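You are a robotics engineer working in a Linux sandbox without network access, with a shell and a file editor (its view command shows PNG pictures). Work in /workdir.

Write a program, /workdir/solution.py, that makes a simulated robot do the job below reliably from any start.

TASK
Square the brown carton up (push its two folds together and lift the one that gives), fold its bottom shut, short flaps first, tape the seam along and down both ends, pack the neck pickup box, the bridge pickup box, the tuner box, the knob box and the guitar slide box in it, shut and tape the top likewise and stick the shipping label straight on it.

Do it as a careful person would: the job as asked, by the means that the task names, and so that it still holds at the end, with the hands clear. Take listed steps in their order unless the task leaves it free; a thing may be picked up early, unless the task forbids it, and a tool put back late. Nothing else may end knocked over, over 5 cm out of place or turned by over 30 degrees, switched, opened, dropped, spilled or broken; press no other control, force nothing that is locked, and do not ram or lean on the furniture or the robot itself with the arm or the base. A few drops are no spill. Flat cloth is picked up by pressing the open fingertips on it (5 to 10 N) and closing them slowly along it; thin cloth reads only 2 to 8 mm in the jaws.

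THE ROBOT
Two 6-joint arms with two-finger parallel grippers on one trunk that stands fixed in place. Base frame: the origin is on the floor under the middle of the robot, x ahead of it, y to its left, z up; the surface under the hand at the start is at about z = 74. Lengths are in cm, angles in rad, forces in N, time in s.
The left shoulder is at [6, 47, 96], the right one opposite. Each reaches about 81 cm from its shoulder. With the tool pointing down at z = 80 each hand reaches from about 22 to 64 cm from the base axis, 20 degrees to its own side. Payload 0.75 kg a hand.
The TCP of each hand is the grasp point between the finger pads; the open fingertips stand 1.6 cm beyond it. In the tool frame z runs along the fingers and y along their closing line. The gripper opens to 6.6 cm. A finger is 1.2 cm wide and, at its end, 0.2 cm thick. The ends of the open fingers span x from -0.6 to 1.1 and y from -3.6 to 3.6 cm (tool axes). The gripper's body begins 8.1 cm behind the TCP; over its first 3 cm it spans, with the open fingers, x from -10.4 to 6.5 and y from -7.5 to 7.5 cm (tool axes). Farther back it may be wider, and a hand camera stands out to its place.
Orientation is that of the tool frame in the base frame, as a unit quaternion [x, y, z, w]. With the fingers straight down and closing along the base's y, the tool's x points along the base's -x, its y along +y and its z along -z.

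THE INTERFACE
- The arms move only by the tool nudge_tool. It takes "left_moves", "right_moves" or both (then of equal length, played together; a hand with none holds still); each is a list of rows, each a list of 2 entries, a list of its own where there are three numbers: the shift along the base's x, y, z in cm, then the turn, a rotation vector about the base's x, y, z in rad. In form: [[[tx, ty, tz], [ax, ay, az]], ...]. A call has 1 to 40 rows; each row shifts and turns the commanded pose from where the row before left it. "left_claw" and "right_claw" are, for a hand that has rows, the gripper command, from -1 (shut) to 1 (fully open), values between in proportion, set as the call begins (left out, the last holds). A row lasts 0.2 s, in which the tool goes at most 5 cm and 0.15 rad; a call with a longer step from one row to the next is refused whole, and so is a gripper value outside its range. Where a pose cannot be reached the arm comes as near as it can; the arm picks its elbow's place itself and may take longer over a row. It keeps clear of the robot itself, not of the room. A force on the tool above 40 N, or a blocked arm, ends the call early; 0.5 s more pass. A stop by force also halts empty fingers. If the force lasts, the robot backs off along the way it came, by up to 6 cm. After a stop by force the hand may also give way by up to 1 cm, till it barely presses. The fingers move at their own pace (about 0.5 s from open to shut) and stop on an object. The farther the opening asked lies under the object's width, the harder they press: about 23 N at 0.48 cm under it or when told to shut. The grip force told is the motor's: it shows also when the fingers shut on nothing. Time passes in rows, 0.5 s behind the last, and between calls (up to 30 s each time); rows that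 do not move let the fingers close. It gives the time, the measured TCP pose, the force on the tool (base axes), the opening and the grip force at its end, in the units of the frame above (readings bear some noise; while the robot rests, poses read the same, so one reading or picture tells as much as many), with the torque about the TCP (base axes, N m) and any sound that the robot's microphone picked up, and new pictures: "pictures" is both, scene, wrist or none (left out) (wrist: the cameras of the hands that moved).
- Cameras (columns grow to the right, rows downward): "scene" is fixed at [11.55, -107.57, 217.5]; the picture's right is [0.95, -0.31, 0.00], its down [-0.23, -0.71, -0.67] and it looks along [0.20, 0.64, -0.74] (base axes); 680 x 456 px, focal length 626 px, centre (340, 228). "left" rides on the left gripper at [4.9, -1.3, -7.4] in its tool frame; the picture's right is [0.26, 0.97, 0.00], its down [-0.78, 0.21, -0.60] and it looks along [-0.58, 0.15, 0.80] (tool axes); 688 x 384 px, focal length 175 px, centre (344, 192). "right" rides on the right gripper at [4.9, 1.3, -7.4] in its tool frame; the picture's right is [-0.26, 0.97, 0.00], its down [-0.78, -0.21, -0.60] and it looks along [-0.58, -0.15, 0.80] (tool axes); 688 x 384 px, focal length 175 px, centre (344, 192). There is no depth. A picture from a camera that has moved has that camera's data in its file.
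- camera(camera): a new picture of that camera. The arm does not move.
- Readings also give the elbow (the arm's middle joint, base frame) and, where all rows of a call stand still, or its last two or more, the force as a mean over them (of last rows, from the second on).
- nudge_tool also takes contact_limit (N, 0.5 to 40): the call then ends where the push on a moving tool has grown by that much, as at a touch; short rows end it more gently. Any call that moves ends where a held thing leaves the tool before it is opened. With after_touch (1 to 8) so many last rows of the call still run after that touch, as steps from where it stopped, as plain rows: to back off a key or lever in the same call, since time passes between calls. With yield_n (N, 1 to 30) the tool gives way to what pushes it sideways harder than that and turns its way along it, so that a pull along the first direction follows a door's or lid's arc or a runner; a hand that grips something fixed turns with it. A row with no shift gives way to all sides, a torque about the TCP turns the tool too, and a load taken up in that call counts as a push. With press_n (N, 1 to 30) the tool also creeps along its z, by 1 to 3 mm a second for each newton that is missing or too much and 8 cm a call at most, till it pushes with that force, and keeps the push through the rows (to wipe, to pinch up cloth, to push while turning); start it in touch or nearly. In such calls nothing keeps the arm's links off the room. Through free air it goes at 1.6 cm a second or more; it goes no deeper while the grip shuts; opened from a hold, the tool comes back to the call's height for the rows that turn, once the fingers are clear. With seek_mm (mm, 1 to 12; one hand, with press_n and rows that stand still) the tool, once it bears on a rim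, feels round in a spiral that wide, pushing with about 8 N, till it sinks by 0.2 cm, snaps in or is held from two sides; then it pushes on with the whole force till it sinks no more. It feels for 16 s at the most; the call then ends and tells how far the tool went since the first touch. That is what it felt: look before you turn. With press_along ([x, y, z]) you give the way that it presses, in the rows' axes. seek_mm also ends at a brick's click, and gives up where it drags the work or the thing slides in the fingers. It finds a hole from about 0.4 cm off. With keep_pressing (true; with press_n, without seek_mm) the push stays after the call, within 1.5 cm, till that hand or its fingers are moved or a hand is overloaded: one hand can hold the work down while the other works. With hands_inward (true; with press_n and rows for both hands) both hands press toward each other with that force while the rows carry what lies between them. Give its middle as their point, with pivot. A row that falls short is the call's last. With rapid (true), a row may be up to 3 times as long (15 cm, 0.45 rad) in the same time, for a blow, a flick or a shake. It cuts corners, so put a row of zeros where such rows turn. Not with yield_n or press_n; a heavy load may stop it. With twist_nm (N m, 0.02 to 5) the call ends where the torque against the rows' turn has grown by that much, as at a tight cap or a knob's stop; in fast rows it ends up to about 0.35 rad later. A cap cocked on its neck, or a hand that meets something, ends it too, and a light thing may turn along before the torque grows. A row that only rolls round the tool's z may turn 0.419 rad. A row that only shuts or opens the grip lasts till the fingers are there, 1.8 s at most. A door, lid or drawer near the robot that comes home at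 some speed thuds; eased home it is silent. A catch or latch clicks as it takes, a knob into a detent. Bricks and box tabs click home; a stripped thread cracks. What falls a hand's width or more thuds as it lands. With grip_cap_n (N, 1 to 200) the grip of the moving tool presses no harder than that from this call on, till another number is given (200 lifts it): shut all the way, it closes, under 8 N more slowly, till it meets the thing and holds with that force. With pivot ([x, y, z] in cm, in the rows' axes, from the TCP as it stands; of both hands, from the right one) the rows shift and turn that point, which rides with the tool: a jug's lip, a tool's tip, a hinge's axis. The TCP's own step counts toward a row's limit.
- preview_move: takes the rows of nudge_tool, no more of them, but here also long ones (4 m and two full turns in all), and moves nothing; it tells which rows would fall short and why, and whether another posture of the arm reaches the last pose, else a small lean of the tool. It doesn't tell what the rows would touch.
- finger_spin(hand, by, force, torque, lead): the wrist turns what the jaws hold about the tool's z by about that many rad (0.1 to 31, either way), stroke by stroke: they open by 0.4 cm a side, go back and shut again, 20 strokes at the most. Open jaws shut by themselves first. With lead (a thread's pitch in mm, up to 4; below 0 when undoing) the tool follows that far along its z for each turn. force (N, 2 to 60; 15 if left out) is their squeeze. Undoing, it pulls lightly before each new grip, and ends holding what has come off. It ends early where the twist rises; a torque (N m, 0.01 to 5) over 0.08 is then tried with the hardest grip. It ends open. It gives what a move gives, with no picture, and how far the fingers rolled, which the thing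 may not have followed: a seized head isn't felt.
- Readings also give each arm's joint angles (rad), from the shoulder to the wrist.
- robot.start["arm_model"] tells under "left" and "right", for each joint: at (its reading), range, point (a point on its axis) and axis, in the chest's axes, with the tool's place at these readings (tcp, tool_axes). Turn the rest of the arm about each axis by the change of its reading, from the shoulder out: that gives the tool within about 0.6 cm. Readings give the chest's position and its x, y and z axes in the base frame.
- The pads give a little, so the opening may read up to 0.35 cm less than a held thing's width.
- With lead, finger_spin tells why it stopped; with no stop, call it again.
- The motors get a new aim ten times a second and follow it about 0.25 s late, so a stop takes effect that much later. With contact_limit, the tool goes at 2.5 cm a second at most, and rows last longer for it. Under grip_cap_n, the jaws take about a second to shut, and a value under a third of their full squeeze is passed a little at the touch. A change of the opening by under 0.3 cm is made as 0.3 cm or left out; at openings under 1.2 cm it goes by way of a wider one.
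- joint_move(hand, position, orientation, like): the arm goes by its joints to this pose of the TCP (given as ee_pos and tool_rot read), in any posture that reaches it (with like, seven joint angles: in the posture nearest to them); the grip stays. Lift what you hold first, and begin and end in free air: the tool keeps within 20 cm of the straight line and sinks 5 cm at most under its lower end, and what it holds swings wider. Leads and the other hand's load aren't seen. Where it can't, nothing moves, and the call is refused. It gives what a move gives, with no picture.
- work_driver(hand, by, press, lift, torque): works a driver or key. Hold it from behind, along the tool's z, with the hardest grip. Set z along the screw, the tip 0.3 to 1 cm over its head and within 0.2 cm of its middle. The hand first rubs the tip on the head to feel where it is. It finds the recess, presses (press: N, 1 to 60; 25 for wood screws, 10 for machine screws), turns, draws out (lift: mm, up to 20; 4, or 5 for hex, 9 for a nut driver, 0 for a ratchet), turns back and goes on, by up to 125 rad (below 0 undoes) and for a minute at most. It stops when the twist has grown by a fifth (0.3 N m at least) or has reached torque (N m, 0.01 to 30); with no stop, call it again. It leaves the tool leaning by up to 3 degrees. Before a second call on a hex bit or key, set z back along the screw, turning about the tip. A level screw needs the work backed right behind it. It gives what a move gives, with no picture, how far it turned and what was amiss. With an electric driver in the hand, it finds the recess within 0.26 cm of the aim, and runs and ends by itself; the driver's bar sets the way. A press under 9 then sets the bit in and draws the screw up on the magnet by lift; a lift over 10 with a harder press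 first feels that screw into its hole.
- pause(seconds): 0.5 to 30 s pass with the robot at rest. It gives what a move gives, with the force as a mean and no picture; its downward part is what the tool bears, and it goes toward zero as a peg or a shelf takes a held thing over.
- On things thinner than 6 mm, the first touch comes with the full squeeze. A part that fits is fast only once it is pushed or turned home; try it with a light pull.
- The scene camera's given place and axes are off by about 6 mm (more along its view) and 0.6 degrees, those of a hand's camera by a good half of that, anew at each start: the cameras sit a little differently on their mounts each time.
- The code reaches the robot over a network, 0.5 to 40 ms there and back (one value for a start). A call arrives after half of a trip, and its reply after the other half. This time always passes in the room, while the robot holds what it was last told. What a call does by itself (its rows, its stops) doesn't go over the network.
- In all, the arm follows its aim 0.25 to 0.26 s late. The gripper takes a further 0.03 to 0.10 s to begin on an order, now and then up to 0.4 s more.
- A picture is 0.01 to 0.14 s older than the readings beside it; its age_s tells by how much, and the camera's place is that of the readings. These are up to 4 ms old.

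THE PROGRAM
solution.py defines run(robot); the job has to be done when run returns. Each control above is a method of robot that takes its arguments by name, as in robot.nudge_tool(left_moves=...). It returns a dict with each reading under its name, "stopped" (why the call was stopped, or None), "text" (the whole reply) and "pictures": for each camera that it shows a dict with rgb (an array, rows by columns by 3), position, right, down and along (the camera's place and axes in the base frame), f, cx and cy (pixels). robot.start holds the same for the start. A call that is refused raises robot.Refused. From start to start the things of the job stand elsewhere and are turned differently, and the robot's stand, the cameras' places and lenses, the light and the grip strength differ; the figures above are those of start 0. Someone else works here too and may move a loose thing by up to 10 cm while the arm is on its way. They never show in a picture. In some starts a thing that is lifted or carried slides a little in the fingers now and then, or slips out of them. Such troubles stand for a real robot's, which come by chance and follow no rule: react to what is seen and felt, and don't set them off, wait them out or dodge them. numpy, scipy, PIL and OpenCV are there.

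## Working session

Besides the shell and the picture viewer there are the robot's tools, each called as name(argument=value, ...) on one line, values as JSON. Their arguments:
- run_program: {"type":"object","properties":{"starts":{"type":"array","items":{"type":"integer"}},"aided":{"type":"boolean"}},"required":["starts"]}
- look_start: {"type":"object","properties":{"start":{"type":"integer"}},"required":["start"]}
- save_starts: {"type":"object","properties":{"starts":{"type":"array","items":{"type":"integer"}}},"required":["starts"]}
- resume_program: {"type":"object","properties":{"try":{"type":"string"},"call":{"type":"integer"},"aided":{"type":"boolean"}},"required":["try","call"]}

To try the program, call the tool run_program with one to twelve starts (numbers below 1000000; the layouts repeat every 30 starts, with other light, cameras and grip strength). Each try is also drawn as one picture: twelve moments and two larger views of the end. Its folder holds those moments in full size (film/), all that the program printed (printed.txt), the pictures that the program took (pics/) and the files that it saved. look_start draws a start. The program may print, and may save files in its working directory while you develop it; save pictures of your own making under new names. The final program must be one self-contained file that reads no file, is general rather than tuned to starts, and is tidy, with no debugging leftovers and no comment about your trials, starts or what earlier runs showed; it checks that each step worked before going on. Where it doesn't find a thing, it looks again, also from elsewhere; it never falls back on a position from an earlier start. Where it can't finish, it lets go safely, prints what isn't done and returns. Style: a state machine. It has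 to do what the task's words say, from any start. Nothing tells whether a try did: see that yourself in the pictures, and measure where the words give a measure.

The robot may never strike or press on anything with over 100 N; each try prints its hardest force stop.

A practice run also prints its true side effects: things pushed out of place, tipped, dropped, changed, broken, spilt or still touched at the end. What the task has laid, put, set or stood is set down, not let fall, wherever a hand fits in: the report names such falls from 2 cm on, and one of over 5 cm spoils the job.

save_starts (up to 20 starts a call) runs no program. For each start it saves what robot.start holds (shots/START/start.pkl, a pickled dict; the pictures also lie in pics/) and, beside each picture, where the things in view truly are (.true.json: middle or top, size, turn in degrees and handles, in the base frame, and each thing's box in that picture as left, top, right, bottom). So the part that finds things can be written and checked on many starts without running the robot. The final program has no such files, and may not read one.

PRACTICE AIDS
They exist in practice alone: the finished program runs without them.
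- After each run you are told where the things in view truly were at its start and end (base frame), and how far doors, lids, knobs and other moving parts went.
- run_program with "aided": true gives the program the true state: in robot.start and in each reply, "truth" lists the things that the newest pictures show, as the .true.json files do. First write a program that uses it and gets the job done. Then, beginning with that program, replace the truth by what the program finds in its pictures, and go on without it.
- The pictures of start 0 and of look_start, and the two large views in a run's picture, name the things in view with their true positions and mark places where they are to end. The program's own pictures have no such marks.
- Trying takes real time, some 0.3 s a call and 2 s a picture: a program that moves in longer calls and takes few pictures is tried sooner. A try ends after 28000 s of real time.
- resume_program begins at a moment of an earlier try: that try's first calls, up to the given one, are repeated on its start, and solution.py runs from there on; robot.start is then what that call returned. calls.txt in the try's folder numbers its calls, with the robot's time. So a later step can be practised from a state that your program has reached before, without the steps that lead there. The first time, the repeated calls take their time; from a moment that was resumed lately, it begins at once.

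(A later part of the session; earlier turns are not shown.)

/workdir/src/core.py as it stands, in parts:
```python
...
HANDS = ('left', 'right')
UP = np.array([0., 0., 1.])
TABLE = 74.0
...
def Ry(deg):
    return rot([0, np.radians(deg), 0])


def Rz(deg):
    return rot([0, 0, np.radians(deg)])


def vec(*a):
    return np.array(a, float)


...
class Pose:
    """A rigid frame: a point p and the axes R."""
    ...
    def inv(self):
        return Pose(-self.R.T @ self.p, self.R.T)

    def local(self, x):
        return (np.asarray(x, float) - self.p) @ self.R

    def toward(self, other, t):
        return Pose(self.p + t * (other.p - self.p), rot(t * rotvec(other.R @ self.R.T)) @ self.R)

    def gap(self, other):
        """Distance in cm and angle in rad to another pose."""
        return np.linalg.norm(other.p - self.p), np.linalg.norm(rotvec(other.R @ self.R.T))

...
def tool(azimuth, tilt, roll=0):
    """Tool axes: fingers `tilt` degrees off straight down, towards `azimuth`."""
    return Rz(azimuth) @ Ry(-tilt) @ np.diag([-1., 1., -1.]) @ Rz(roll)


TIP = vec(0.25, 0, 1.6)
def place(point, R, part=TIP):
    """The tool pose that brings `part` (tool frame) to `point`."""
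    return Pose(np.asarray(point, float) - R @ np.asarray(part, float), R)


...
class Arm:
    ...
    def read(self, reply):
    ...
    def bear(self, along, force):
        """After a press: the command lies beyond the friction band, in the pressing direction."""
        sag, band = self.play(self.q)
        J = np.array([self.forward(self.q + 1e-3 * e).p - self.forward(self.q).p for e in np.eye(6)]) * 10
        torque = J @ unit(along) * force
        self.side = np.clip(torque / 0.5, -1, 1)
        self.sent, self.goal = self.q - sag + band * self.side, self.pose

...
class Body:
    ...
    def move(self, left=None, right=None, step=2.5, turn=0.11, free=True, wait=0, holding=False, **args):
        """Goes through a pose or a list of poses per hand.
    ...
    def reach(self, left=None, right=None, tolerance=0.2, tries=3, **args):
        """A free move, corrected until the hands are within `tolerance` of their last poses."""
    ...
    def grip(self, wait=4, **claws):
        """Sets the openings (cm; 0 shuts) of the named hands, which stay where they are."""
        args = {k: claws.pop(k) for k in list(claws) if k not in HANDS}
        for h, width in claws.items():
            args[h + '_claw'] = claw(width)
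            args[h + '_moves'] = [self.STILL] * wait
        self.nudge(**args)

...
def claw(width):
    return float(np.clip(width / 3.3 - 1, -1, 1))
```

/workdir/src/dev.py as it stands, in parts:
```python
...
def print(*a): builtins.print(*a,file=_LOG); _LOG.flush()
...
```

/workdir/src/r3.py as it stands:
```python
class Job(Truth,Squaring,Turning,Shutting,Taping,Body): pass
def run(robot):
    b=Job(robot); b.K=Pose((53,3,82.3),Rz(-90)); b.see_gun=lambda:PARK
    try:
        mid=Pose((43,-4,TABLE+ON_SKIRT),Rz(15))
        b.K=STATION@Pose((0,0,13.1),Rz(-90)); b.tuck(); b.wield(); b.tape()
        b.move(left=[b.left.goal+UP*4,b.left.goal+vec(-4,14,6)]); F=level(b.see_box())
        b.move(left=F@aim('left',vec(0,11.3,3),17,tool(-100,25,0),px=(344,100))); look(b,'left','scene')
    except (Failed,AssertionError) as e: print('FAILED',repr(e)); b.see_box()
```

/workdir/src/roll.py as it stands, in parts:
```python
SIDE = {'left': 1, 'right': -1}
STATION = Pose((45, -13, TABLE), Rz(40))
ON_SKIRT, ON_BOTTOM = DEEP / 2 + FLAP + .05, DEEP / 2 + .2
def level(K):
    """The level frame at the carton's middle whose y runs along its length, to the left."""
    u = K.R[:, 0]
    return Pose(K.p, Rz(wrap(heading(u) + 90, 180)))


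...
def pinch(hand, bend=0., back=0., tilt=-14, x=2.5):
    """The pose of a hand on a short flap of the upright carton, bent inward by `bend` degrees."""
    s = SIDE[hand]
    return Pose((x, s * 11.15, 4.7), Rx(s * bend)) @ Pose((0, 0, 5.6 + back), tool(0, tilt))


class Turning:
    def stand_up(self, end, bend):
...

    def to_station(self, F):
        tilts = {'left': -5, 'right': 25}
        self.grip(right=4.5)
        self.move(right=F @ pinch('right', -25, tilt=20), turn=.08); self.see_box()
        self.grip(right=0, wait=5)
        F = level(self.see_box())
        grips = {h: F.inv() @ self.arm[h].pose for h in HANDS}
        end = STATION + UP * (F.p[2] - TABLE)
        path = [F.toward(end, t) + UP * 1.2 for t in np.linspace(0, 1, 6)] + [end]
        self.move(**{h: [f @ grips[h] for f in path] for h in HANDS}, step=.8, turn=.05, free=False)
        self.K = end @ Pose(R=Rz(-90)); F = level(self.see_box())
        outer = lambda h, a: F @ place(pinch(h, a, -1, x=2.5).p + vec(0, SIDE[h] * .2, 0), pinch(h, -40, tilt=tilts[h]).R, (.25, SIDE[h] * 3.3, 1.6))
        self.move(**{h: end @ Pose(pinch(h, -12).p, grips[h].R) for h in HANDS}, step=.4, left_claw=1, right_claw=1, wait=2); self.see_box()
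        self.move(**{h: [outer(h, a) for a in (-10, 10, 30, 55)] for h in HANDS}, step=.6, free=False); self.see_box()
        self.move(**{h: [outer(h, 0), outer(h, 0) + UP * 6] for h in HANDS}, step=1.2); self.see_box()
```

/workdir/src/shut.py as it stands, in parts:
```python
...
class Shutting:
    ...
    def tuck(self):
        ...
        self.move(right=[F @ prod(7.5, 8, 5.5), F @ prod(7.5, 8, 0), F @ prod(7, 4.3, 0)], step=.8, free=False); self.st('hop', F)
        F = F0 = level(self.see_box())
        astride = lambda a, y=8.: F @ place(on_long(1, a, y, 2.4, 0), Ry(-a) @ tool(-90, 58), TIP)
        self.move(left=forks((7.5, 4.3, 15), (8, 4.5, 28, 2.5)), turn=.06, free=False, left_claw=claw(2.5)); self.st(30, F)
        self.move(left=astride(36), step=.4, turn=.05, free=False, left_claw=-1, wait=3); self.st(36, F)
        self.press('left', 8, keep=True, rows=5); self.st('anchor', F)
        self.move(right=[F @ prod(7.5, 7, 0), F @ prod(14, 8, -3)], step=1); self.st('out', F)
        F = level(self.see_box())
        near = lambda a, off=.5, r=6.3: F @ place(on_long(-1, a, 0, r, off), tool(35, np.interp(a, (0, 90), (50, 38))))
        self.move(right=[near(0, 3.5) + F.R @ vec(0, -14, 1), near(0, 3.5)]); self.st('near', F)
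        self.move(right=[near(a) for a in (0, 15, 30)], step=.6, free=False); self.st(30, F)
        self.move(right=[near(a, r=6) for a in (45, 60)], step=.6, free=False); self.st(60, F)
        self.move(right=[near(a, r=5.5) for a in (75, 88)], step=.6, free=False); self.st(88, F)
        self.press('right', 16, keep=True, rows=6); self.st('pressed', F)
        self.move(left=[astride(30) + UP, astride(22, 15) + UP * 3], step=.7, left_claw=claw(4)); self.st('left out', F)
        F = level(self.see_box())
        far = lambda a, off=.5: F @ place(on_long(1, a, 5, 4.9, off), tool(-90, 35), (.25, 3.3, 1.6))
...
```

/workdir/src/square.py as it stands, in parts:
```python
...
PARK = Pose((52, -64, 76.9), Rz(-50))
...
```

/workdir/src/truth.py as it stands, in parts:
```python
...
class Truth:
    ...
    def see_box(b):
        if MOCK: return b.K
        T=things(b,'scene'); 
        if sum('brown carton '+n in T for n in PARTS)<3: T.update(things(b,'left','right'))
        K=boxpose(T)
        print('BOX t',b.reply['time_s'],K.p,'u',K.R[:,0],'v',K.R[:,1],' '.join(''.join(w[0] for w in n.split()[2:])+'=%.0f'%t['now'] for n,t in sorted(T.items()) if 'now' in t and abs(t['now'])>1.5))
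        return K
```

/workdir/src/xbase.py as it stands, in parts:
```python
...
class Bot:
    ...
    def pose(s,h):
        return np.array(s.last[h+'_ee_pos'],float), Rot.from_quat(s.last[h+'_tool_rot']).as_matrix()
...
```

```bash
cd /workdir; cat mock.py mk.sh last.sh kin.py; cat /tmp/q; cat src/shut_old.py; cat src/roll_old.py
```

```text
"""kinematic stand-in for the robot: catches python errors and unreachable poses"""
import sys,os,pickle,runpy,numpy as np,json,copy
from scipy.spatial.transform import Rotation as Rot
s=int(sys.argv[1]) if len(sys.argv)>1 else 0
st=pickle.load(open(f'/workdir/shots/{s}/start.pkl','rb'))
from tab import things
if len(sys.argv)>2: st['right_ee_pos']=[35,-15,92]
os.chdir('/workdir'); TR=list(things(s).values())
os.makedirs('/tmp/mock',exist_ok=True); os.chdir('/tmp/mock')
sys.path.insert(0,'/workdir'); import geo,kin
for h in ('left','right'):
    e=os.environ.get(h[0].upper()+'Q')
    if e:
        A=geo.Arm(h); q=np.array(eval(e)); P=A.forward(q); st[h+'_ee_pos']=P.p.tolist(); st[h+'_tool_rot']=Rot.from_matrix(P.R).as_quat().tolist(); st[h+'_joint angles']=np.insert(q*A.signs,2,0).tolist()
G=runpy.run_path('/workdir/solution.py',init_globals={'MOCK':True})
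W=set()
def warn(n,h,k,*a):
    if (n,h,k) not in W: W.add((n,h,k)); import traceback; print('mock:',k,h,[f'{f.name}:{f.lineno}' for f in traceback.extract_stack() if 'solution' in f.filename][1:3],*a)
class R:
    class Refused(Exception): pass
    def __init__(s):
        s.o=dict(st); s.o['truth']=TR; s.start=dict(s.o); s.n=0; s.q={}
    def nudge_tool(s,**k):
        n=0; seq={h:[geo.Pose(s.o[h+'_ee_pos'],Rot.from_quat(s.o[h+'_tool_rot']).as_matrix())] for h in ('left','right')}
        for h in ('left','right'):
            if h+'_claw' in k: s.o[h+'_grip_width']=(k[h+'_claw']+1)*3.3
            if h+'_moves' not in k: continue
            p=np.array(s.o[h+'_ee_pos']);M=Rot.from_quat(s.o[h+'_tool_rot']); n=len(k[h+'_moves']); assert 0<n<=40
            for t,a in k[h+'_moves']:
                assert np.linalg.norm(t)<=5 and np.linalg.norm(a)<=.15,('row',h,t,a)
                p=p+t;M=Rot.from_rotvec(a)*M
                P=geo.Pose(p,M.as_matrix()); seq[h].append(P); A=geo.Arm(h); w=s.o[h+'_grip_width']; q0=s.q.get(h,np.delete(s.o[h+'_joint angles'],2)*A.signs); q=A.joints(P,q0)
                if q is None: warn(s.n,h,'reach',p); continue
                s.q[h]=q
                if min((q-A.LOW).min(),(A.HIGH-q).min())<.08 or q[2]<.42: warn(s.n,h,'limit',p,q)
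                if abs(q-q0).max()>.45: warn(s.n,h,'fast joint',p,q)
                if geo.plat(P,w,16,83)<1.5: warn(s.n,h,'platform',p,geo.plat(P,w,16,83))
            s.o[h+'_ee_pos']=p.tolist();s.o[h+'_tool_rot']=M.as_quat().tolist()
            A=G['Arm'](h);P=G['Pose'](p,M.as_matrix());q=A.joints(P,np.delete(s.o[h+'_joint angles'],2)*A.signs)
            q=s.q.get(h)
            if q is not None: s.o[h+'_joint angles']=np.insert(q*A.signs,2,0).tolist()
        d=min(kin.dist(*[kin.cloud(h,seq[h][min(i,len(seq[h])-1)],s.o[h+'_grip_width']) for h in seq]) for i in range(0,n+1,2))
        if d<3: warn(s.n,'both','arms',round(d,1))
        s.n+=1;s.o['time_s']+=.5+.2*n; s.o['text']='';s.o['stopped']=None
        return dict(s.o)
    def joint_move(s,hand,position,orientation,like):
        s.o[hand+'_ee_pos']=position; s.o[hand+'_tool_rot']=orientation; s.o[hand+'_joint angles']=like; s.q[hand]=np.delete(like,2)*geo.Arm(hand).signs; s.n+=1; s.o['time_s']+=4
        return dict(s.o)
    def camera(s,camera): return dict(pictures={camera:st['pictures'][camera]},truth=TR,text='')
    def preview_move(s,**k): return dict(text='')
    def pause(s,seconds): return dict(s.o)
r=R();G['run'](r);print('mock ok',r.n,'calls',round(r.o['time_s']),'s')
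#!/bin/bash
cd /workdir; cat src/core.py src/dev.py "$@" > solution.py; python3 -m py_compile solution.py
#!/bin/bash
# last.sh [cols] : logs of the newest run number
n=$(ls /workdir/runs | sort | tail -1 | cut -c1-3); date
for d in /workdir/runs/${n}_*; do echo $d; cut -c1-${1:-170} $(find $d -name log.txt) | grep -v "stops so far"; done
"""dev: arm clearances and kinematic checks"""
exec(open('/workdir/geo.py').read().split("if __name__")[0])
from scipy.spatial import cKDTree
A={h:Arm(h) for h in HANDS}
def body2():
    return np.vstack([boxpts((-2.5,-7.5,-11.1),(2.5,7.5,-8.1),6),boxpts((-10.4,-2.5,-14),(-3,2.5,-8.8),5),boxpts((3,-3,-11.5),(7,3.5,-7.2)),boxpts((-3,-3,-22),(3,3,-11),5)])
def elbow(arm,q):
    a=q[1]+arm.BEND; return arm.shoulder+rot([0,0,q[0]])@(arm.UPPER*vec(np.sin(a),0,np.cos(a)))
def cloud(h,pose,width=0,fing=True):
    arm=A[h]; q=arm.joints(pose); P=[pose(body2())]+([pose(fingers(width))] if fing else [])
    if q is not None:
        e=elbow(arm,q); w=pose(0,0,-20); d=unit(w-e); n=unit(np.cross(d,UP)); m=np.cross(d,n)
        P.append(np.array([e+t*(w-e)+3*(np.cos(a)*n+np.sin(a)*m) for t in np.linspace(0,1,16) for a in np.arange(8)*np.pi/4]))
    return np.vstack(P)
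def dist(a,b): return cKDTree(a).query(b)[0].min()
def gunpts():
    c=lambda x,y,r,z0,z1:[(x+r*np.cos(a),y+r*np.sin(a),z) for a in np.arange(24)*np.pi/12 for z in np.linspace(z0,z1,3)]
    return np.array(c(2.7,.75,5.5,-2.9,2.9)+c(14.1,-5,1.25,-2.9,2.9)+list(boxpts((-15.35,-3,-2.9),(-3.4,-.5,.5),5)))
def gunpose(roller,lean,az=0):
    R=Rz(az)@Ry(-lean)@np.array([[0,1,0],[0,0,-1],[-1,0,0.]])
    return place(roller,R,(14.1,-5,0))
def follow(h,poses,near=None,n=6):
    arm=A[h]; Q=[]; q=near
    for a,b in zip(poses,poses[1:]):
        for t in np.linspace(0,1,n):
            q=arm.joints(a.toward(b,t),q)
            if q is None: return None
            Q.append(q)
    return np.array(Q)
def qmargin(Q): return min((Q-Arm.LOW).min(),(Arm.HIGH-Q).min(),Q[:,2].min()-Arm.BEND-.25)
LQ="[-0.631, 0.444, 1.331, -0.494, 1.221, -0.701]" RQ="[0.449, 0.771, 0.764, 0.474, 1.765, 0.188]"


def fork(hand, y, z, lean=0., gap=3., x=-6.3):
    """A hand astride the near long flap, its inner fingertip at (x, y, z) over a short flap."""
    s = SIDE[hand]
    return place((x, s * y, z), Ry(lean) @ tool(-90 * s, 48), (.25, s * gap / 2, 1.6))


def on_long(side, angle, y, r=6., off=.5):
    """A point just outside the near (-1) or far (1) long flap when it is folded by `angle`."""
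    return vec(side * 8.15, y, 5.05) + Ry(-side * angle) @ vec(side * off, 0, r)


class Shutting:
    def st(b, tag, F):
        print(tag, *['%s %s %s %.0f' % (h[0], F.local(b.arm[h].pose(TIP)), b.arm[h].force.round(), np.degrees(b.arm[h].pose.gap(b.arm[h].goal)[1])) for h in HANDS]); b.see_box()

    def tuck(self):
        F = level(self.see_box())
        one = lambda h, *steps: [F @ fork(h, *a) for a in steps]
        both = lambda *steps: {h: one(h, *steps) for h in HANDS}
        self.move(**{h: [self.arm[h].goal + vec(0, SIDE[h] * 4, 0), F @ fork(h, 16, 14), F @ fork(h, 14, 10)] for h in HANDS},
                  left_claw=claw(3), right_claw=claw(3))
        self.reach(**both((13.3, 10)))
        self.move(**both((6.3, 9.3), (6.5, 7), (7, 3.8)), step=.7, free=False); self.st('down', F)
        self.move(**both((7, 3.6, 15), (7, 3.6, 28)), turn=.06, free=False); self.st(30, F)
        self.move(**both((7, 3.8, 38, 1.5), (7, 4.2, 47, 1.5)), turn=.05, free=False, left_claw=claw(1.5), right_claw=claw(1.5)); self.st(47, F)
        self.move(right=one('right', (7, 5.6, 38, 3, -5.8), (10, 6.6, 38, 3, -5.4), (14, 8, 38, 3, -5)), step=.7, right_claw=claw(3)); self.st('out', F)
        self.press('left', 8, keep=True, rows=5); self.st('anchor', F)
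        far = lambda a, off=.5, r=6.3: F @ place(on_long(1, a, 0, r, off), tool(75, 42))
        F0, F = F, level(self.see_box()); one = lambda h, *steps: [F0 @ fork(h, *a) for a in steps]
        self.move(right=[self.right.goal + vec(0, -3, 5), far(0, 3) + vec(-4, -13, 5), far(0, 3) + vec(0, -4, 5), far(0, 3)], right_claw=-1); self.st('far', F)
        self.move(right=[far(a) for a in (0, 15, 30)], step=.6, free=False); self.st(30, F)
        self.move(right=[far(a, r=6) for a in (45, 60)], step=.6, free=False); self.st(60, F)
        self.move(right=[far(a, r=5.5) for a in (75, 88)], step=.6, free=False); self.st(88, F)
        self.press('right', 12, keep=True, rows=6); self.st('pressed', F)
        self.move(left=one('left', (7, 6, 30, 4, -5.6), (7, 6.2, 20, 4, -5.2), (14, 8, 20, 4, -5.2)), step=.7, left_claw=claw(4)); self.st('left out', F)
        near = lambda a, off=.5: F @ place(on_long(-1, a, 5, 4.9, off), tool(-90, 35), (.25, -3.3, 1.6))
        self.move(left=[near(10, 2) + vec(0, 10, 0), near(10, 2)], left_claw=1); self.st('near', F)
        self.move(left=[near(a) for a in (15, 30, 45)], step=.6, free=False); self.st(45, F)
        self.move(left=[near(a) for a in (60, 75, 88)], step=.6, free=False); self.st(88, F)
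        self.press('left', 10, keep=True, rows=6); self.st('held', F)
        self.move(right=[self.right.goal + UP * 5, self.right.goal + vec(0, -15, 8)]); self.st('free', F)


SIDE = {'left': 1, 'right': -1}


def level(K):
    """The level frame at the carton's middle whose y runs along its length, to the left."""
    u = K.R[:, 0]
    return Pose(K.p, Rz(wrap(heading(u) + 90, 180)))


def clasp(hand, out=0., lean=22, around=4):
    """The pose of a hand whose fingertips bear on an end wall, in the level frame."""
    s = SIDE[hand]
    z = -Ry(around) @ vec(-np.sin(np.radians(lean)), s * np.cos(np.radians(lean)), 0)
    x = unit(z * z[1] * s - vec(0, s, 0))
    return place((0, s * (LONG / 2 + out), 0), np.column_stack([x, np.cross(z, x), z]), (.85, 0, 1.6))


def pinch(hand, bend=0., back=0., tilt=76, height=2.5):
    """The pose of a hand on a short flap of the lying tube, bent inward by `bend` degrees."""
    s = SIDE[hand]
    hinge = Pose((-4.7, s * 11.15, height), Rz(s * bend))
    return hinge @ Pose((-5.6 - back, 0, 0), tool(0, tilt))


class Turning:
    def stand_up(self, to):
        F = level(self.see_box())
        both = lambda *frames, **how: {h: [f @ pinch(h, **how) for f in frames] for h in HANDS}
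        self.travel(92, **{h: p[0] for h, p in both(F, back=6.5).items()}, left_claw=claw(5), right_claw=claw(5))
        self.reach(**both(F), step=1.2)
        self.grip(left=0, right=0, wait=6); sh(self,'left',F=F); sh(self,'right',F=F); self.see_box()
        high = TABLE + 17
        end = Pose((*to.p[:2], TABLE + 13.1), to.R @ Ry(90))
        a, b = F + UP * (high - F.p[2]), end + UP * (high - end.p[2])
        self.move(**both(a), step=1.2); self.K = a @ Pose(R=Rz(-90)); assert self.see_box().p[2] > high - 3
        self.move(**{h: [(a.toward(b, t) - UP * 2 * t ** 3) @ pinch(h, -25 * t ** 3) for t in np.linspace(0, 1, 10)[1:]] for h in HANDS}, step=1.5, turn=.08); self.see_box()
        self.move(**both(end, bend=-25), step=.6, free=False); self.see_box()
        loose = {h: end @ Pose(pinch(h, -3).p, pinch(h, -25).R) for h in HANDS}; self.K = end @ Pose(R=Rz(-90))
        self.move(**loose, step=.8, left_claw=1, right_claw=1); self.see_box()
        self.move(**{h: p + UP * 5.5 for h, p in loose.items()}, step=1.2); self.see_box()

    def fold_short(self):
        F = level(self.see_box())

        def arc(hand, a, r=5.8):
            s = SIDE[hand]
            R = tool(-90 * s, np.interp(a, (0, 90, 130), (35, 20, 14)), 0)
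            return F @ place(vec(0, s * 11.15, 4.7) + Rx(s * a) @ vec(0, s * .15, r), R)
        both = lambda angles: {h: [arc(h, a) for a in angles] for h in HANDS}
        self.travel(F.p[2] + 15, **{h: arc(h, -25) for h in HANDS}, left_claw=-1, right_claw=-1)
        self.move(**both(np.linspace(-25, 90, 9)), step=.7, free=False); self.see_box()
        self.move(**both(np.linspace(90, 125, 5)), step=.7, free=False, wait=10); self.see_box()
        self.move(**both(np.linspace(125, 30, 9)), step=.7, free=False); self.see_box()
```

```bash
cd /workdir; ./last.sh 170 | head -70; ls runs/074_start7 runs/074_start7/film | head -40
```

```text
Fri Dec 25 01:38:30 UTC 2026
/workdir/runs/074_start7
BOX t 115.5 [42.06 -3.85 87.49] u [ 0.24 -0.97  0.01] v [-0.03 -0.02 -1.  ] btf=2 bw=90 lbf=-23 lw=90 rbf=-19 rw=90
BOX t 117.4 [42.   -3.98 87.38] u [ 0.24 -0.97  0.  ] v [-0.03 -0.01 -1.  ] bw=90 lbf=-24 lw=90 rbf=-26 rw=90
BOX t 122.0 [ 45.65 -12.54  87.31] u [ 0.62 -0.78  0.01] v [-0.   -0.01 -1.  ] bw=84 lbf=-24 lw=96 rbf=-25 rw=96
BOX t 124.3 [ 45.45 -12.52  87.12] u [ 0.61 -0.79 -0.  ] v [ 0.  0. -1.] bw=86 lbf=-10 lw=94 rbf=-11 rw=94
BOX t 127.9 [ 45.72 -13.04  87.13] u [ 0.6 -0.8  0. ] v [-0. -0. -1.] bw=91 lbf=35 lw=89 rbf=18 rw=89
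BOX t 130.0 [ 45.75 -12.99  87.12] u [ 0.6 -0.8 -0. ] v [-0.  0. -1.] bw=92 lbf=14 lw=88 rbf=2 rw=88
BOX t 130.0 [ 45.75 -12.99  87.12] u [ 0.6 -0.8 -0. ] v [-0.  0. -1.] bw=92 lbf=14 lw=88 rbf=2 rw=88
down l [7.73 6.74 4.83] [ 2. -3.  8.] 1 r [ 6.49 -6.76  4.46] [ 2. -0.  7.] 0
BOX t 140.4 [ 46.6  -12.9   87.12] u [ 0.6 -0.8  0. ] v [ 0. -0. -1.] bw=92 lbf=102 lw=88 rbf=102 rw=88
hop l [7.7  6.8  4.66] [ 2. -1.  7.] 1 r [ 0.17 -6.65  4.28] [1. 0. 6.] 1
BOX t 144.8 [ 46.49 -13.    87.12] u [ 0.6 -0.8  0. ] v [ 0. -0. -1.] bw=92 lbf=106 lw=88 rbf=103 rw=88
30 l [7.9  6.93 5.08] [-0.  3.  8.] 3 r [ 0.16 -6.63  4.2 ] [ 1. -0.  7.] 1
BOX t 147.1 [ 46.46 -13.04  87.12] u [ 0.6 -0.8  0. ] v [ 0. -0. -1.] bbf=10 bw=92 lbf=109 lw=88 rbf=104 rw=88
STOP stopped in row 8 (left hand): the held thing left the tool; the commanded pose is now the 
47 l [7.42 6.95 5.55] [-3.  4.  2.] 0 r [ 0.14 -6.58  4.12] [3. 1. 1.] 1
BOX t 149.4 [ 46.   -13.46  87.12] u [ 0.61 -0.79  0.  ] v [ 0. -0. -1.] bbf=29 bw=92 lbf=104 lw=88 rbf=105 rw=88
anchor l [7.64 6.73 5.61] [-2.  4.  8.] 0 r [ 0.14 -6.52  4.15] [3. 1. 0.] 1
BOX t 150.9 [ 46.22 -13.41  87.12] u [ 0.61 -0.8   0.  ] v [ 0. -0. -1.] bbf=29 bw=92 lbf=104 lw=88 rbf=104 rw=88
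out l [7.64 6.7  5.62] [-2.  2. 10.] 0 r [ -2.74 -13.87   9.1 ] [-14.  -2.  -3.] 0
BOX t 154.2 [ 46.18 -13.43  87.13] u [ 0.61 -0.8  -0.  ] v [-0. -0. -1.] bbf=29 bw=92 lbf=101 lw=88 rbf=101 rw=88
BOX t 154.2 [ 46.18 -13.43  87.13] u [ 0.61 -0.8  -0.  ] v [-0. -0. -1.] bbf=29 bw=92 lbf=101 lw=88 rbf=101 rw=88
near l [7.59 7.29 5.62] [-2.  4. 11.] 0 r [-11.72  -4.71  10.86] [ 8.  3. -0.] 0
BOX t 158.1 [ 46.19 -13.45  87.14] u [ 0.6 -0.8  0. ] v [-0. -0. -1.] bbf=30 bw=92 lbf=97 lw=88 rbf=97
30 l [8.31 7.3  5.65] [1. 2. 9.] 1 r [-5.4  -5.3  10.77] [-8. -5. -1.] 0
BOX t 161.1 [ 48.45 -12.93  87.23] u [ 0.72 -0.69  0.01] v [ 0.   -0.01 -1.  ] bbf=27 bw=92 fbf=6 lbf=92 lw=88 rbf=88 rw=88
60 l [8.72 7.3  5.64] [ 1.  5. 10.] 1 r [-3.4  -5.56  8.4 ] [-9. -8. -1.] 1
BOX t 162.8 [ 50.59 -12.36  87.22] u [ 0.83 -0.56  0.01] v [ 0.01 -0.01 -1.  ] bbf=24 btf=2 bw=92 fbf=5 lw=88 rbf=88 rw=88
88 l [8.96 7.28 5.67] [ 1.  5. 10.] 1 r [-2.86 -5.71  5.6 ] [-9. -6. -0.] 1
BOX t 164.8 [ 51.35 -12.02  87.2 ] u [ 0.86 -0.51  0.  ] v [ 0. -0. -1.] bbf=22 btf=3 bw=92 fbf=2 lw=88 rbf=88 rw=88
pressed l [9.38 7.33 5.64] [-0.  6. 10.] 2 r [-2.16 -5.69  5.08] [-4. -5. 15.] 0
BOX t 166.5 [ 51.85 -11.65  87.13] u [ 0.87 -0.49 -0.  ] v [-0. -0. -1.] bbf=22 bw=92 ftf=-2 lw=88 rbf=88 rw=88
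left out l [ 6.83 14.6   7.38] [  7. -10.  -2.] 0 r [-1.93 -5.58  5.07] [-2. -2. 14.] 1
BOX t 170.2 [ 51.95 -11.45  87.12] u [ 0.87 -0.49 -0.  ] v [-0. -0. -1.] bbf=14 bw=92 ftf=-4 lw=88 rbf=88 rw=88
far l [ 6.4   5.15 10.45] [-12.  16.  -3.] 0 r [-1.93 -5.6   5.06] [-1. -2. 13.] 1
BOX t 172.6 [ 52.02 -11.42  87.12] u [ 0.87 -0.49 -0.  ] v [-0.  0. -1.] bbf=18 bw=92 ftf=-4 lw=88 rbf=88 rw=88
45 l [6.62 4.58 9.61] [12. -3. 12.] 4 r [-1.98 -5.63  5.07] [-4. -4. 15.] 1
BOX t 175.1 [ 51.97 -11.48  87.13] u [ 0.87 -0.49 -0.  ] v [-0. -0. -1.] bbf=18 bw=92 ftf=-4 lw=88 rbf=88 rw=88
88 l [6.94 4.26 8.26] [11.  3. 17.] 6 r [-2.12 -5.7   5.06] [-5. -7. 15.] 0
BOX t 177.2 [ 51.92 -11.65  87.14] u [ 0.87 -0.49 -0.  ] v [-0. -0. -1.] bbf=19 btf=4 bw=92 ftf=-2 lw=88 rbf=88 rw=88
held l [6.88 4.25 8.21] [10.  4. 18.] 0 r [-2.14 -5.72  5.07] [-5. -7. 15.] 0
BOX t 179.0 [ 51.9  -11.66  87.14] u [ 0.87 -0.49 -0.  ] v [-0. -0. -1.] bbf=19 btf=4 bw=92 ftf=-2 lw=88 rbf=88 rw=88
free l [0.66 4.58 5.32] [ 4. -2.  9.] 5 r [ -8.16 -17.1    9.88] [-0.  1. -6.] 0
BOX t 181.3 [ 48.99 -16.77  87.17] u [ 0.95 -0.31  0.  ] v [ 0.  0. -1.] bbf=12 btf=-4 bw=89 ftf=5 lw=91 rbf=75 rw=91
gun r tip [ 48.4  -62.61  74.84] F [ 1. -0.  3.] w 2.21
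BOX t 193.6 [ 48.83 -16.86  87.22] u [ 0.94 -0.33  0.01] v [ 0.01  0.   -1.  ] bbf=12 btf=-3 bw=88 lbf=102 lw=92 rbf=69 rw=92
FAILED Failed('the right hand cannot reach [ 82. -27. 108.]')
BOX t 193.6 [ 48.83 -16.86  87.22] u [ 0.94 -0.33  0.01] v [ 0.01  0.   -1.  ] bbf=12 btf=-3 bw=88 lbf=102 lw=92 rbf=69 rw=92
runs/074_start7:
calls.txt
film
film.png
log.txt
pics
printed.txt
solution.py

runs/074_start7/film:
00_91s.png
01_111s.png
02_117s.png
03_128s.png
04_140s.png
05_147s.png
06_154s.png
07_163s.png
08_170s.png
09_177s.png
10_191s.png
11_194s.png
```

```bash
cd /workdir; sed -i 's/on_long(-1, a, 0, r, off), tool(35, np.interp(a, (0, 90), (50, 38)))/on_long(-1, a, np.interp(a, (0, 50, 90), (0, 0, -2)), r, off), tool(50, np.interp(a, (0, 90), (52, 45)))/' src/shut.py; ./mk.sh src/square.py src/truth.py src/roll.py src/shut.py src/tape.py src/r3.py; eval "$(cat /tmp/q) python3 mock.py 7"
```

```text
mock ok 61 calls 152 s
```

View /workdir/runs/074_start7/film/06_154s.png

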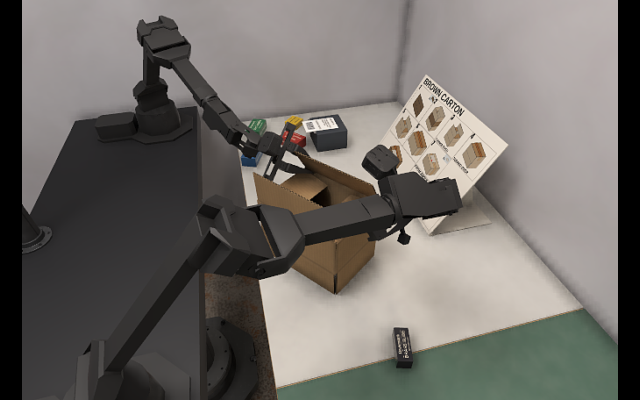

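resume_program(try="074_start7", call=78, aided=true)

```text
start 7: the program ran to its end; ended at 192 s after 50 calls; force stops 0; side effects: ship carton back bottom is still touched; ship gun is still touched; picture: runs/075_start7/film.png
truly, at the start (base frame, cm): neck pickup box middle [34.3, 33.8, 75.8], turned -113.0 degrees; brown carton inside top [44.3, 14.0, 82.3], turned -90.0 degrees; bridge pickup box middle [49.5, 39.4, 75.8], turned 130.0 degrees; tuner box middle [37.9, 51.3, 75.7], turned 65.0 degrees; knob box middle [52.6, 52.6, 75.3], turned -135.0 degrees; guitar slide box middle [56.0, -43.1, 75.5], turned 74.0 degrees; shipping label middle [59.3, 38.0, 81.5], turned -90.0 degrees; brown carton back bottom flap middle [39.7, -2.0, 75.1], turned to 0.0 degrees (shut 90.0, open 0.0); brown carton right bottom flap middle [40.1, -5.0, 74.5], turned to -0.0 degrees (shut 90.0, open 0.0); brown carton front bottom flap middle [39.7, 14.0, 74.2], turned to 0.0 degrees (shut 90.0, open 0.0); brown carton left bottom flap middle [40.1, 17.0, 74.8], turned to 0.0 degrees (shut 90.0, open 0.0); brown carton back wall middle [48.8, -2.0, 75.1], turned to 178.0 degrees (shut 90.0, open 0.0); brown carton right wall middle [48.8, -5.0, 74.5], turned to 2.0 degrees (shut 90.0, open 0.0); brown carton left wall middle [48.8, 17.0, 74.8], turned to 2.0 degrees (shut 90.0, open 0.0); brown carton back top flap middle [57.9, -2.0, 75.1], turned to 0.0 degrees (shut 90.0, open 0.0); brown carton right top flap middle [57.5, -5.0, 74.5], turned to -0.0 degrees (shut 90.0, open 0.0)
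truly, at the end (base frame, cm): brown carton middle [44.9, -18.3, 87.2], turned -32.0 degrees; neck pickup box middle [34.3, 33.8, 75.8], turned -113.0 degrees; brown carton inside top [49.2, -11.3, 91.6], turned -32.0 degrees; bridge pickup box middle [49.5, 39.4, 75.8], turned 130.0 degrees; tuner box middle [37.9, 51.3, 75.7], turned 65.0 degrees; knob box middle [52.6, 52.6, 75.3], turned -135.0 degrees; shipping label middle [59.3, 38.0, 81.5], turned -90.0 degrees; brown carton back bottom flap middle [52.9, -5.3, 96.1], turned to 16.6 degrees (shut 90.0, open 0.0); brown carton left bottom flap middle [43.1, -7.4, 92.3], turned to 82.2 degrees (shut 90.0, open 0.0); red tape gun middle [51.3, -63.2, 96.4], turned -49.0 degrees; brown carton back wall middle [53.5, -4.4, 87.1], turned to 89.7 degrees (shut 90.0, open 0.0); brown carton right bottom flap middle [55.2, -15.2, 92.6], turned to 79.5 degrees (shut 90.0, open 0.0); brown carton front bottom flap middle [44.9, -18.1, 96.3], turned to 1.3 degrees (shut 90.0, open 0.0); brown carton back top flap middle [54.0, -3.9, 78.1], turned to -9.6 degrees (shut 90.0, open 0.0); brown carton right wall middle [58.7, -17.3, 87.3], turned to 90.3 degrees (shut 90.0, open 0.0); brown carton left top flap middle [39.8, -5.4, 78.3], turned to 0.0 degrees (shut 90.0, open 0.0)
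truly, parts that move: brown carton back bottom flap turns from 90 (shut) to 0 (open) degrees: 0 at the start, -1.7 to 28.4 on the way, 16.6 at the end; brown carton right bottom flap turns from 90 (shut) to 0 (open) degrees: -0 at the start, -25.8 to 101.4 on the way, 79.5 at the end; brown carton front bottom flap turns from 90 (shut) to 0 (open) degrees: 0 at the start, -1.4 to 6.3 on the way, 1.3 at the end; brown carton left bottom flap turns from 90 (shut) to 0 (open) degrees: 0 at the start, -24 to 89.2 on the way, 82.2 at the end; brown carton back wall turns from 90 (shut) to 0 (open) degrees: 178 at the start, 83.7 to 178 on the way, 89.7 at the end; brown carton right wall turns from 90 (shut) to 0 (open) degrees: 2 at the start, 2 to 96.3 on the way, 90.3 at the end; brown carton left wall turns from 90 (shut) to 0 (open) degrees: 2 at the start, 2 to 96.3 on the way, 90.3 at the end; brown carton back top flap turns from 90 (shut) to 0 (open) degrees: 0 at the start, -9.6 to 5.6 on the way, -9.6 at the end
```

```bash
cd /workdir; ./last.sh 170
```

```text
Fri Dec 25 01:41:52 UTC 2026
/workdir/runs/075_start7
BOX t 130.0 [ 45.75 -12.99  87.12] u [ 0.6 -0.8 -0. ] v [-0.  0. -1.] bw=92 lbf=14 lw=88 rbf=2 rw=88
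down l [7.87 6.63 6.06] [ 3. -4.  8.] 3 r [ 6.6  -6.96  5.84] [ 1.  1. 11.] 1
BOX t 141.6 [ 46.37 -12.74  87.12] u [ 0.61 -0.79  0.  ] v [ 0. -0. -1.] bbf=-2 bw=92 lbf=83 lw=88 rbf=85 rw=88
hop l [7.56 6.77 5.65] [ 1. -0.  7.] 2 r [ 0.2  -6.92  5.27] [ 2. -1.  8.] 1
BOX t 145.5 [ 45.38 -13.37  87.13] u [ 0.57 -0.82  0.  ] v [-0. -0. -1.] bw=88 lbf=89 lw=92 rbf=91 rw=92
BOX t 145.5 [ 45.38 -13.37  87.13] u [ 0.57 -0.82  0.  ] v [-0. -0. -1.] bw=88 lbf=89 lw=92 rbf=91 rw=92
30 l [8.18 8.02 6.4 ] [ 7. -6.  0.] 2 r [ 0.99 -6.81  5.15] [1. 0. 8.] 1
BOX t 147.9 [ 45.24 -13.44  87.13] u [ 0.57 -0.82  0.  ] v [-0. -0. -1.] bbf=5 bw=88 lbf=84 lw=92 rbf=92 rw=92
36 l [6.42 8.06 6.95] [  8. -13.  -6.] 2 r [ 0.97 -6.6   5.07] [-1.  0.  7.] 1
BOX t 150.0 [ 45.47 -13.38  87.6 ] u [ 0.6 -0.8 -0. ] v [ 0.04  0.03 -1.  ] bbf=26 bw=92 lbf=80 lw=88 rbf=100 rw=88
anchor l [6.36 8.04 7.  ] [ 2. -3.  1.] 0 r [ 0.96 -6.59  5.02] [-0.  0.  6.] 1
BOX t 151.5 [ 45.47 -13.42  87.63] u [ 0.6 -0.8 -0. ] v [ 0.05  0.04 -1.  ] bbf=26 bw=92 lbf=80 lw=88 rbf=101 rw=88
out l [6.54 7.94 6.52] [ 1. -1.  6.] 1 r [ -2.8  -14.32   8.45] [ 2.  0. -4.] 0
BOX t 154.3 [ 45.38 -13.53  87.47] u [ 0.59 -0.81  0.01] v [ 0.03  0.01 -1.  ] bbf=28 bw=92 lbf=80 lw=88 rbf=91 rw=88
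BOX t 154.3 [ 45.38 -13.53  87.47] u [ 0.59 -0.81  0.01] v [ 0.03  0.01 -1.  ] bbf=28 bw=92 lbf=80 lw=88 rbf=91 rw=88
near l [6.84 8.01 6.06] [1. 1. 5.] 1 r [-11.64   0.1   11.38] [ 8.  3. -0.] 0
BOX t 157.0 [ 45.41 -13.49  87.37] u [ 0.59 -0.81  0.  ] v [ 0.02  0.01 -1.  ] bbf=28 bw=92 lbf=80 lw=88 rbf=91
30 l [9.01 8.26 5.66] [2. 4. 5.] 3 r [-5.53 -0.48 10.75] [-11.  -9.   1.] 1
BOX t 160.0 [ 47.69 -12.25  87.15] u [ 0.65 -0.76  0.  ] v [-0. -0. -1.] bbf=28 btf=6 bw=92 fbf=3 lbf=81 lw=88 rbf=88
60 l [10.22  8.4   5.64] [5. 5. 3.] 4 r [-3.57 -0.76  8.57] [-13. -10.   3.] 0
BOX t 161.7 [ 49.6  -11.38  87.12] u [ 0.72 -0.7   0.  ] v [-0. -0. -1.] bbf=27 bw=92 fbf=6 lbf=81 lw=88 rbf=87 rw=88
88 l [10.62  8.44  5.62] [5. 4. 3.] 4 r [-3.11 -1.95  5.83] [-13.  -8.   3.] 0
BOX t 163.5 [ 50.13 -11.08  87.11] u [ 0.73 -0.68 -0.  ] v [-0. -0. -1.] bbf=27 bw=92 fbf=6 ftf=-2 lbf=81 lw=88 rbf=87 rw=88
pressed l [11.09  8.51  5.6 ] [5. 7. 3.] 5 r [-2.52 -2.36  4.41] [-6. -8. 12.] 0
BOX t 165.2 [ 50.62 -10.73  87.11] u [ 0.74 -0.67 -0.  ] v [-0. -0. -1.] bbf=28 bw=92 fbf=4 ftf=-4 lbf=81 lw=88 rbf=87 rw=88
left out l [ 7.29 14.86  9.03] [  5. -10.  -3.] 0 r [-2.46 -2.29  2.28] [1. 0. 4.] 1
BOX t 168.5 [50.12 -9.84 87.12] u [ 0.86 -0.52 -0.  ] v [-0. -0. -1.] bbf=11 bw=92 lbf=70 lw=88 rbf=84 rw=88
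BOX t 168.5 [50.12 -9.84 87.12] u [ 0.86 -0.52 -0.  ] v [-0. -0. -1.] bbf=11 bw=92 lbf=70 lw=88 rbf=84 rw=88
far l [ 6.28  4.84 10.43] [-9. 12. -3.] 0 r [-8.75  1.02  2.56] [ 0. -1.  4.] 1
BOX t 171.3 [50.12 -9.84 87.12] u [ 0.86 -0.52 -0.  ] v [-0. -0. -1.] bbf=11 bw=92 lbf=70 lw=88 rbf=84 rw=88
45 l [3.76 4.35 9.45] [-9. 19.  1.] 2 r [-8.86  0.92  2.51] [-1. -2.  3.] 1
BOX t 173.9 [50.1  -9.95 87.12] u [ 0.85 -0.52 -0.  ] v [-0. -0. -1.] bbf=11 bw=92 lbf=70 lw=88 rbf=84 rw=88
88 l [3.87 3.4  7.46] [-2. 15. 10.] 3 r [-9.02  0.79  2.4 ] [-2. -5.  3.] 1
BOX t 176.2 [ 50.05 -10.15  87.12] u [ 0.85 -0.52 -0.  ] v [-0. -0. -1.] bbf=15 bw=91 ftf=2 lbf=76 lw=89 rbf=84 rw=89
held l [3.87 3.28 6.77] [ 6.  3. 16.] 0 r [-9.08  0.73  2.35] [-4. -4.  3.] 1
BOX t 177.9 [ 50.05 -10.2   87.12] u [ 0.85 -0.52 -0.  ] v [-0. -0. -1.] bbf=17 bw=91 ftf=2 lbf=80 lw=89 rbf=84 rw=89
free l [2.82 3.49 6.51] [11. -7. 18.] 1 r [-14.75 -11.09   8.87] [-9.  0. -1.] 0
BOX t 180.0 [ 49.34 -11.21  87.15] u [ 0.85 -0.53  0.01] v [ 0.01 -0.01 -1.  ] bbf=17 btf=-9 bw=90 lbf=82 lw=90 rbf=80 rw=90
gun r tip [ 48.38 -62.62  75.09] F [ 6. -2. -3.] w 2.21
BOX t 192.5 [ 49.21 -11.31  87.13] u [ 0.85 -0.53  0.01] v [ 0.01 -0.   -1.  ] bbf=17 btf=-10 bw=90 lbf=82 lw=90 rbf=80
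FAILED Failed('the right hand cannot reach [ 79. -29. 108.]')
BOX t 192.5 [ 49.21 -11.31  87.13] u [ 0.85 -0.53  0.01] v [ 0.01 -0.   -1.  ] bbf=17 btf=-10 bw=90 lbf=82 lw=90 rbf=80
```

```bash
cd /workdir; cp src/shut.py src/shut_mirror.py; cp src/roll.py src/roll_station.py; python3 - <<'E'
import re
s=open('src/roll.py').read()
s=s[:s.index('    def to_station')]+'''    def let_go(self, F):
        loose = {h: F @ Pose(pinch(h, -3).p, pinch(h, -25).R) for h in HANDS}
        self.move(**loose, step=.8, left_claw=1, right_claw=1); self.see_box()
        self.move(**{h: p + UP * 5.5 for h, p in loose.items()}, step=1.2); self.see_box()
'''
open('src/roll.py','w').write(s)
E
cat > src/shut.py <<'E'


def fork(hand, y, z, lean=0., gap=3., x=-6.3):
    """A hand astride the near long flap, its inner fingertip at (x, y, z) over a short flap."""
    s = SIDE[hand]
    return place((x, s * y, z), Ry(lean) @ tool(-90 * s, 48), (.25, s * gap / 2, 1.6))


def astride(hand, side, angle, y=8., r=5.5):
    """A hand astride the end of the near (-1) or far (1) long flap, which is folded by `angle`."""
    s = SIDE[hand]
    return Pose((side * 8.15, s * y, 5.05), Ry(-side * angle)) @ place((0, 0, r), tool(-90 * s, 60))


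def span(hand, z, y=5.):
    """A hand whose open fingertips stand on either side of the seam."""
    s = SIDE[hand]
    return place((0, s * y, z), tool(-90 * s, 35))


class Shutting:
    def st(b, tag, F):
        print(tag, *['%s %s %s %.0f' % (h[0], F.local(b.arm[h].pose(TIP)), b.arm[h].force.round(), np.degrees(b.arm[h].pose.gap(b.arm[h].goal)[1])) for h in HANDS]); b.see_box()

    def tuck(self):
        F = level(self.see_box())
        both = lambda pose, *steps: {h: [F @ pose(h, *a) for a in steps] for h in HANDS}
        jaws = lambda width: dict(left_claw=claw(width), right_claw=claw(width))
        self.move(**{h: [self.arm[h].goal + vec(0, SIDE[h] * 4, 0), F @ fork(h, 16, 14), F @ fork(h, 14, 10)] for h in HANDS}, **jaws(3))
        self.reach(**both(fork, (13.3, 10)))
        self.move(**both(fork, (6.3, 9.3), (6.5, 7), (7, 3.6)), step=.7, free=False); self.st('down', F)
        self.move(**both(fork, (7, 3.6, 15), (7, 3.6, 28)), turn=.06, free=False); self.st(30, F)
        self.move(**both(fork, (7, 3.8, 38, 1.5), (7, 4.2, 47, 1.5)), turn=.05, free=False, **jaws(1.5)); self.st(47, F)
        self.move(**both(astride, (-1, 52, 7.5, 4), (-1, 60), (-1, 70), (-1, 80, 8, 6)), step=.6, turn=.06, free=False); self.st(80, F)
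        self.move(**both(astride, (-1, 55), (-1, 50, 15)), step=.9, **jaws(2.5)); self.st('out', F)
        F = level(self.see_box())
        self.move(**both(astride, (-1, 10, 17), (1, 0, 16), (1, 0, 13.5)), **jaws(4))
        self.reach(**both(astride, (1, 0)), step=1); self.st('far', F)
        self.grip(left=0, right=0, wait=4); self.st('pinched', F)
        self.move(**both(astride, *[(1, a) for a in (15, 30, 45)]), step=.6, turn=.06, free=False); self.st(45, F)
        self.move(**both(astride, (1, 60), (1, 70), (1, 80, 8, 6)), step=.6, turn=.06, free=False, **jaws(1.5)); self.st(80, F)
        self.move(**both(astride, (1, 55), (1, 50, 15)), step=.9, **jaws(2.5)); self.st('out', F)
        F = level(self.see_box())
        self.move(**both(span, (13, 15), (12.5,)), **jaws(6.6)); self.st('over', F)
        self.move(**both(span, (5.3,)), step=.6, free=False); self.st('shut', F)

    def slide(self, to):
        F = level(self.see_box())
        end = to + UP * (F.p[2] - TABLE)
        grips = {h: F.inv() @ self.arm[h].goal for h in HANDS}
        self.move(**{h: [F.toward(end, t) @ grips[h] for t in np.linspace(0, 1, 6)] for h in HANDS}, step=.5, turn=.04, free=False, press_n=5, press_along=[0, 0, -1]); self.st('slid', end)
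        for h in HANDS: self.arm[h].bear(-UP, 5)
E
cat > src/r4.py <<'E'
class Job(Truth,Squaring,Turning,Shutting,Taping,Body): pass
def run(robot):
    b=Job(robot); b.K=Pose((53,3,82.3),Rz(-90)); b.see_gun=lambda:PARK
    try:
        T=Pose((42,0,TABLE+ON_SKIRT))
        b.stand_up(T,-25); b.let_go(T); b.tuck(); b.slide(STATION)
    except (Failed,AssertionError) as e: print('FAILED',repr(e)); b.see_box()
E
python3 - <<'E'
import re
t=open('/workdir/runs/073_start7/calls.txt').read().split('\n'); print('\n'.join(x[:150] for x in t[50:56]))
E
./mk.sh src/square.py src/truth.py src/roll.py src/shut.py src/tape.py src/r4.py; python3 mock.py 7 r
```

```text
51 89.2 s camera
52 90.7 s nudge_tool
53 90.7 s camera
54 90.7 s camera
55 96.7 s nudge_tool
56 98.4 s nudge_tool
mock: fast joint right ['stand_up:519', 'travel:281'] [ 35.22 -14.76  94.62] [ 0.84  0.3   1.55 -0.01  1.28  0.83]
mock: limit left ['tuck:571', 'move:244'] [45.24  9.44 97.41] [-0.56  0.29  1.94 -1.92  0.62  3.1 ]
mock: limit right ['tuck:571', 'move:244'] [45.24 -9.44 97.41] [ 0.56  0.29  1.94  1.92  0.62 -3.1 ]
mock: limit left ['tuck:572', 'move:244'] [44.97  9.38 97.21] [-0.57  0.3   1.97 -2.01  0.63  3.23]
mock: limit right ['tuck:572', 'move:244'] [44.97 -9.38 97.21] [ 0.57  0.3   1.97  2.01  0.63 -3.23]
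mock: limit left ['tuck:573', 'move:244'] [43.8   9.39 95.2 ] [-0.62  0.38  2.12 -2.56  0.88  4.13]
mock: limit right ['tuck:573', 'move:244'] [43.8  -9.39 95.2 ] [ 0.62  0.38  2.12  2.56  0.88 -4.13]
mock: limit left ['tuck:575', 'move:244'] [44.53 16.26 97.42] [-0.42  0.18  2.09 -1.78  0.69  3.06]
mock: limit right ['tuck:575', 'move:244'] [ 44.53 -16.26  97.42] [ 0.42  0.18  2.09  1.78  0.69 -3.06]
mock ok 30 calls 73 s
```

```bash
cd /workdir; python3 - <<'E'
s=open('src/shut.py').read()
a=s.index("        self.move(**both(astride, (-1, 52"); b=s.index("        self.reach(**both(astride, (1, 0))")
s=s[:a]+'''        self.move(**both(comb, (48, 40, 1.5)), step=.6, turn=.06, free=False); self.st(48, F)
        self.move(**both(comb, (55, 15), (62, 0), (75, 0), (89, 0)), step=.7, turn=.08, free=False, **jaws(6.6)); self.st(89, F)
        self.move(**both(comb, (50, 0), (35, 0, 6.6, 15)), step=1.2); self.st('out', F)
        F = level(self.see_box())
        self.move(**both(astride, (1, 0, 16), (1, 0, 13.5)), **jaws(4))
'''+s[b:]
s=s.replace('''def span(''','''def comb(hand, angle, lean, gap=6.6, y=7.):
    """A hand whose outer finger lies on the near long flap, which is folded by `angle`."""
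    s = SIDE[hand]
    return place(vec(-8.15, s * y, 5.05) + Ry(angle) @ vec(-.3, 0, 5), Ry(lean) @ tool(-90 * s, 48), (.25, -s * gap / 2, 1.6))


def span(''')
open('src/shut.py','w').write(s)
E
./mk.sh src/square.py src/truth.py src/roll.py src/shut.py src/tape.py src/r4.py; python3 mock.py 7 r
```

```text
mock: fast joint right ['stand_up:519', 'travel:281'] [ 35.22 -14.76  94.62] [ 0.84  0.3   1.55 -0.01  1.28  0.83]
mock: limit left ['tuck:578', 'move:244'] [45.43  9.21 97.43] [-0.56  0.3   1.92 -1.84  0.61  2.98]
mock: limit right ['tuck:578', 'move:244'] [45.43 -9.21 97.43] [ 0.56  0.3   1.92  1.84  0.61 -2.98]
mock: limit left ['tuck:579', 'move:244'] [44.88  9.16 97.02] [-0.58  0.3   1.97 -2.02  0.62  3.24]
mock: limit right ['tuck:579', 'move:244'] [44.88 -9.16 97.02] [ 0.58  0.3   1.97  2.02  0.62 -3.24]
mock: limit left ['tuck:580', 'move:244'] [43.72  9.17 95.  ] [-0.63  0.38  2.12 -2.58  0.88  4.15]
mock: limit right ['tuck:580', 'move:244'] [43.72 -9.17 95.  ] [ 0.63  0.38  2.12  2.58  0.88 -4.15]
mock: limit left ['tuck:582', 'move:244'] [44.45 16.11 97.12] [-0.43  0.18  2.09 -1.79  0.68  3.06]
mock: limit right ['tuck:582', 'move:244'] [ 44.45 -16.11  97.12] [ 0.43  0.18  2.09  1.79  0.68 -3.06]
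mock ok 34 calls 75 s
```

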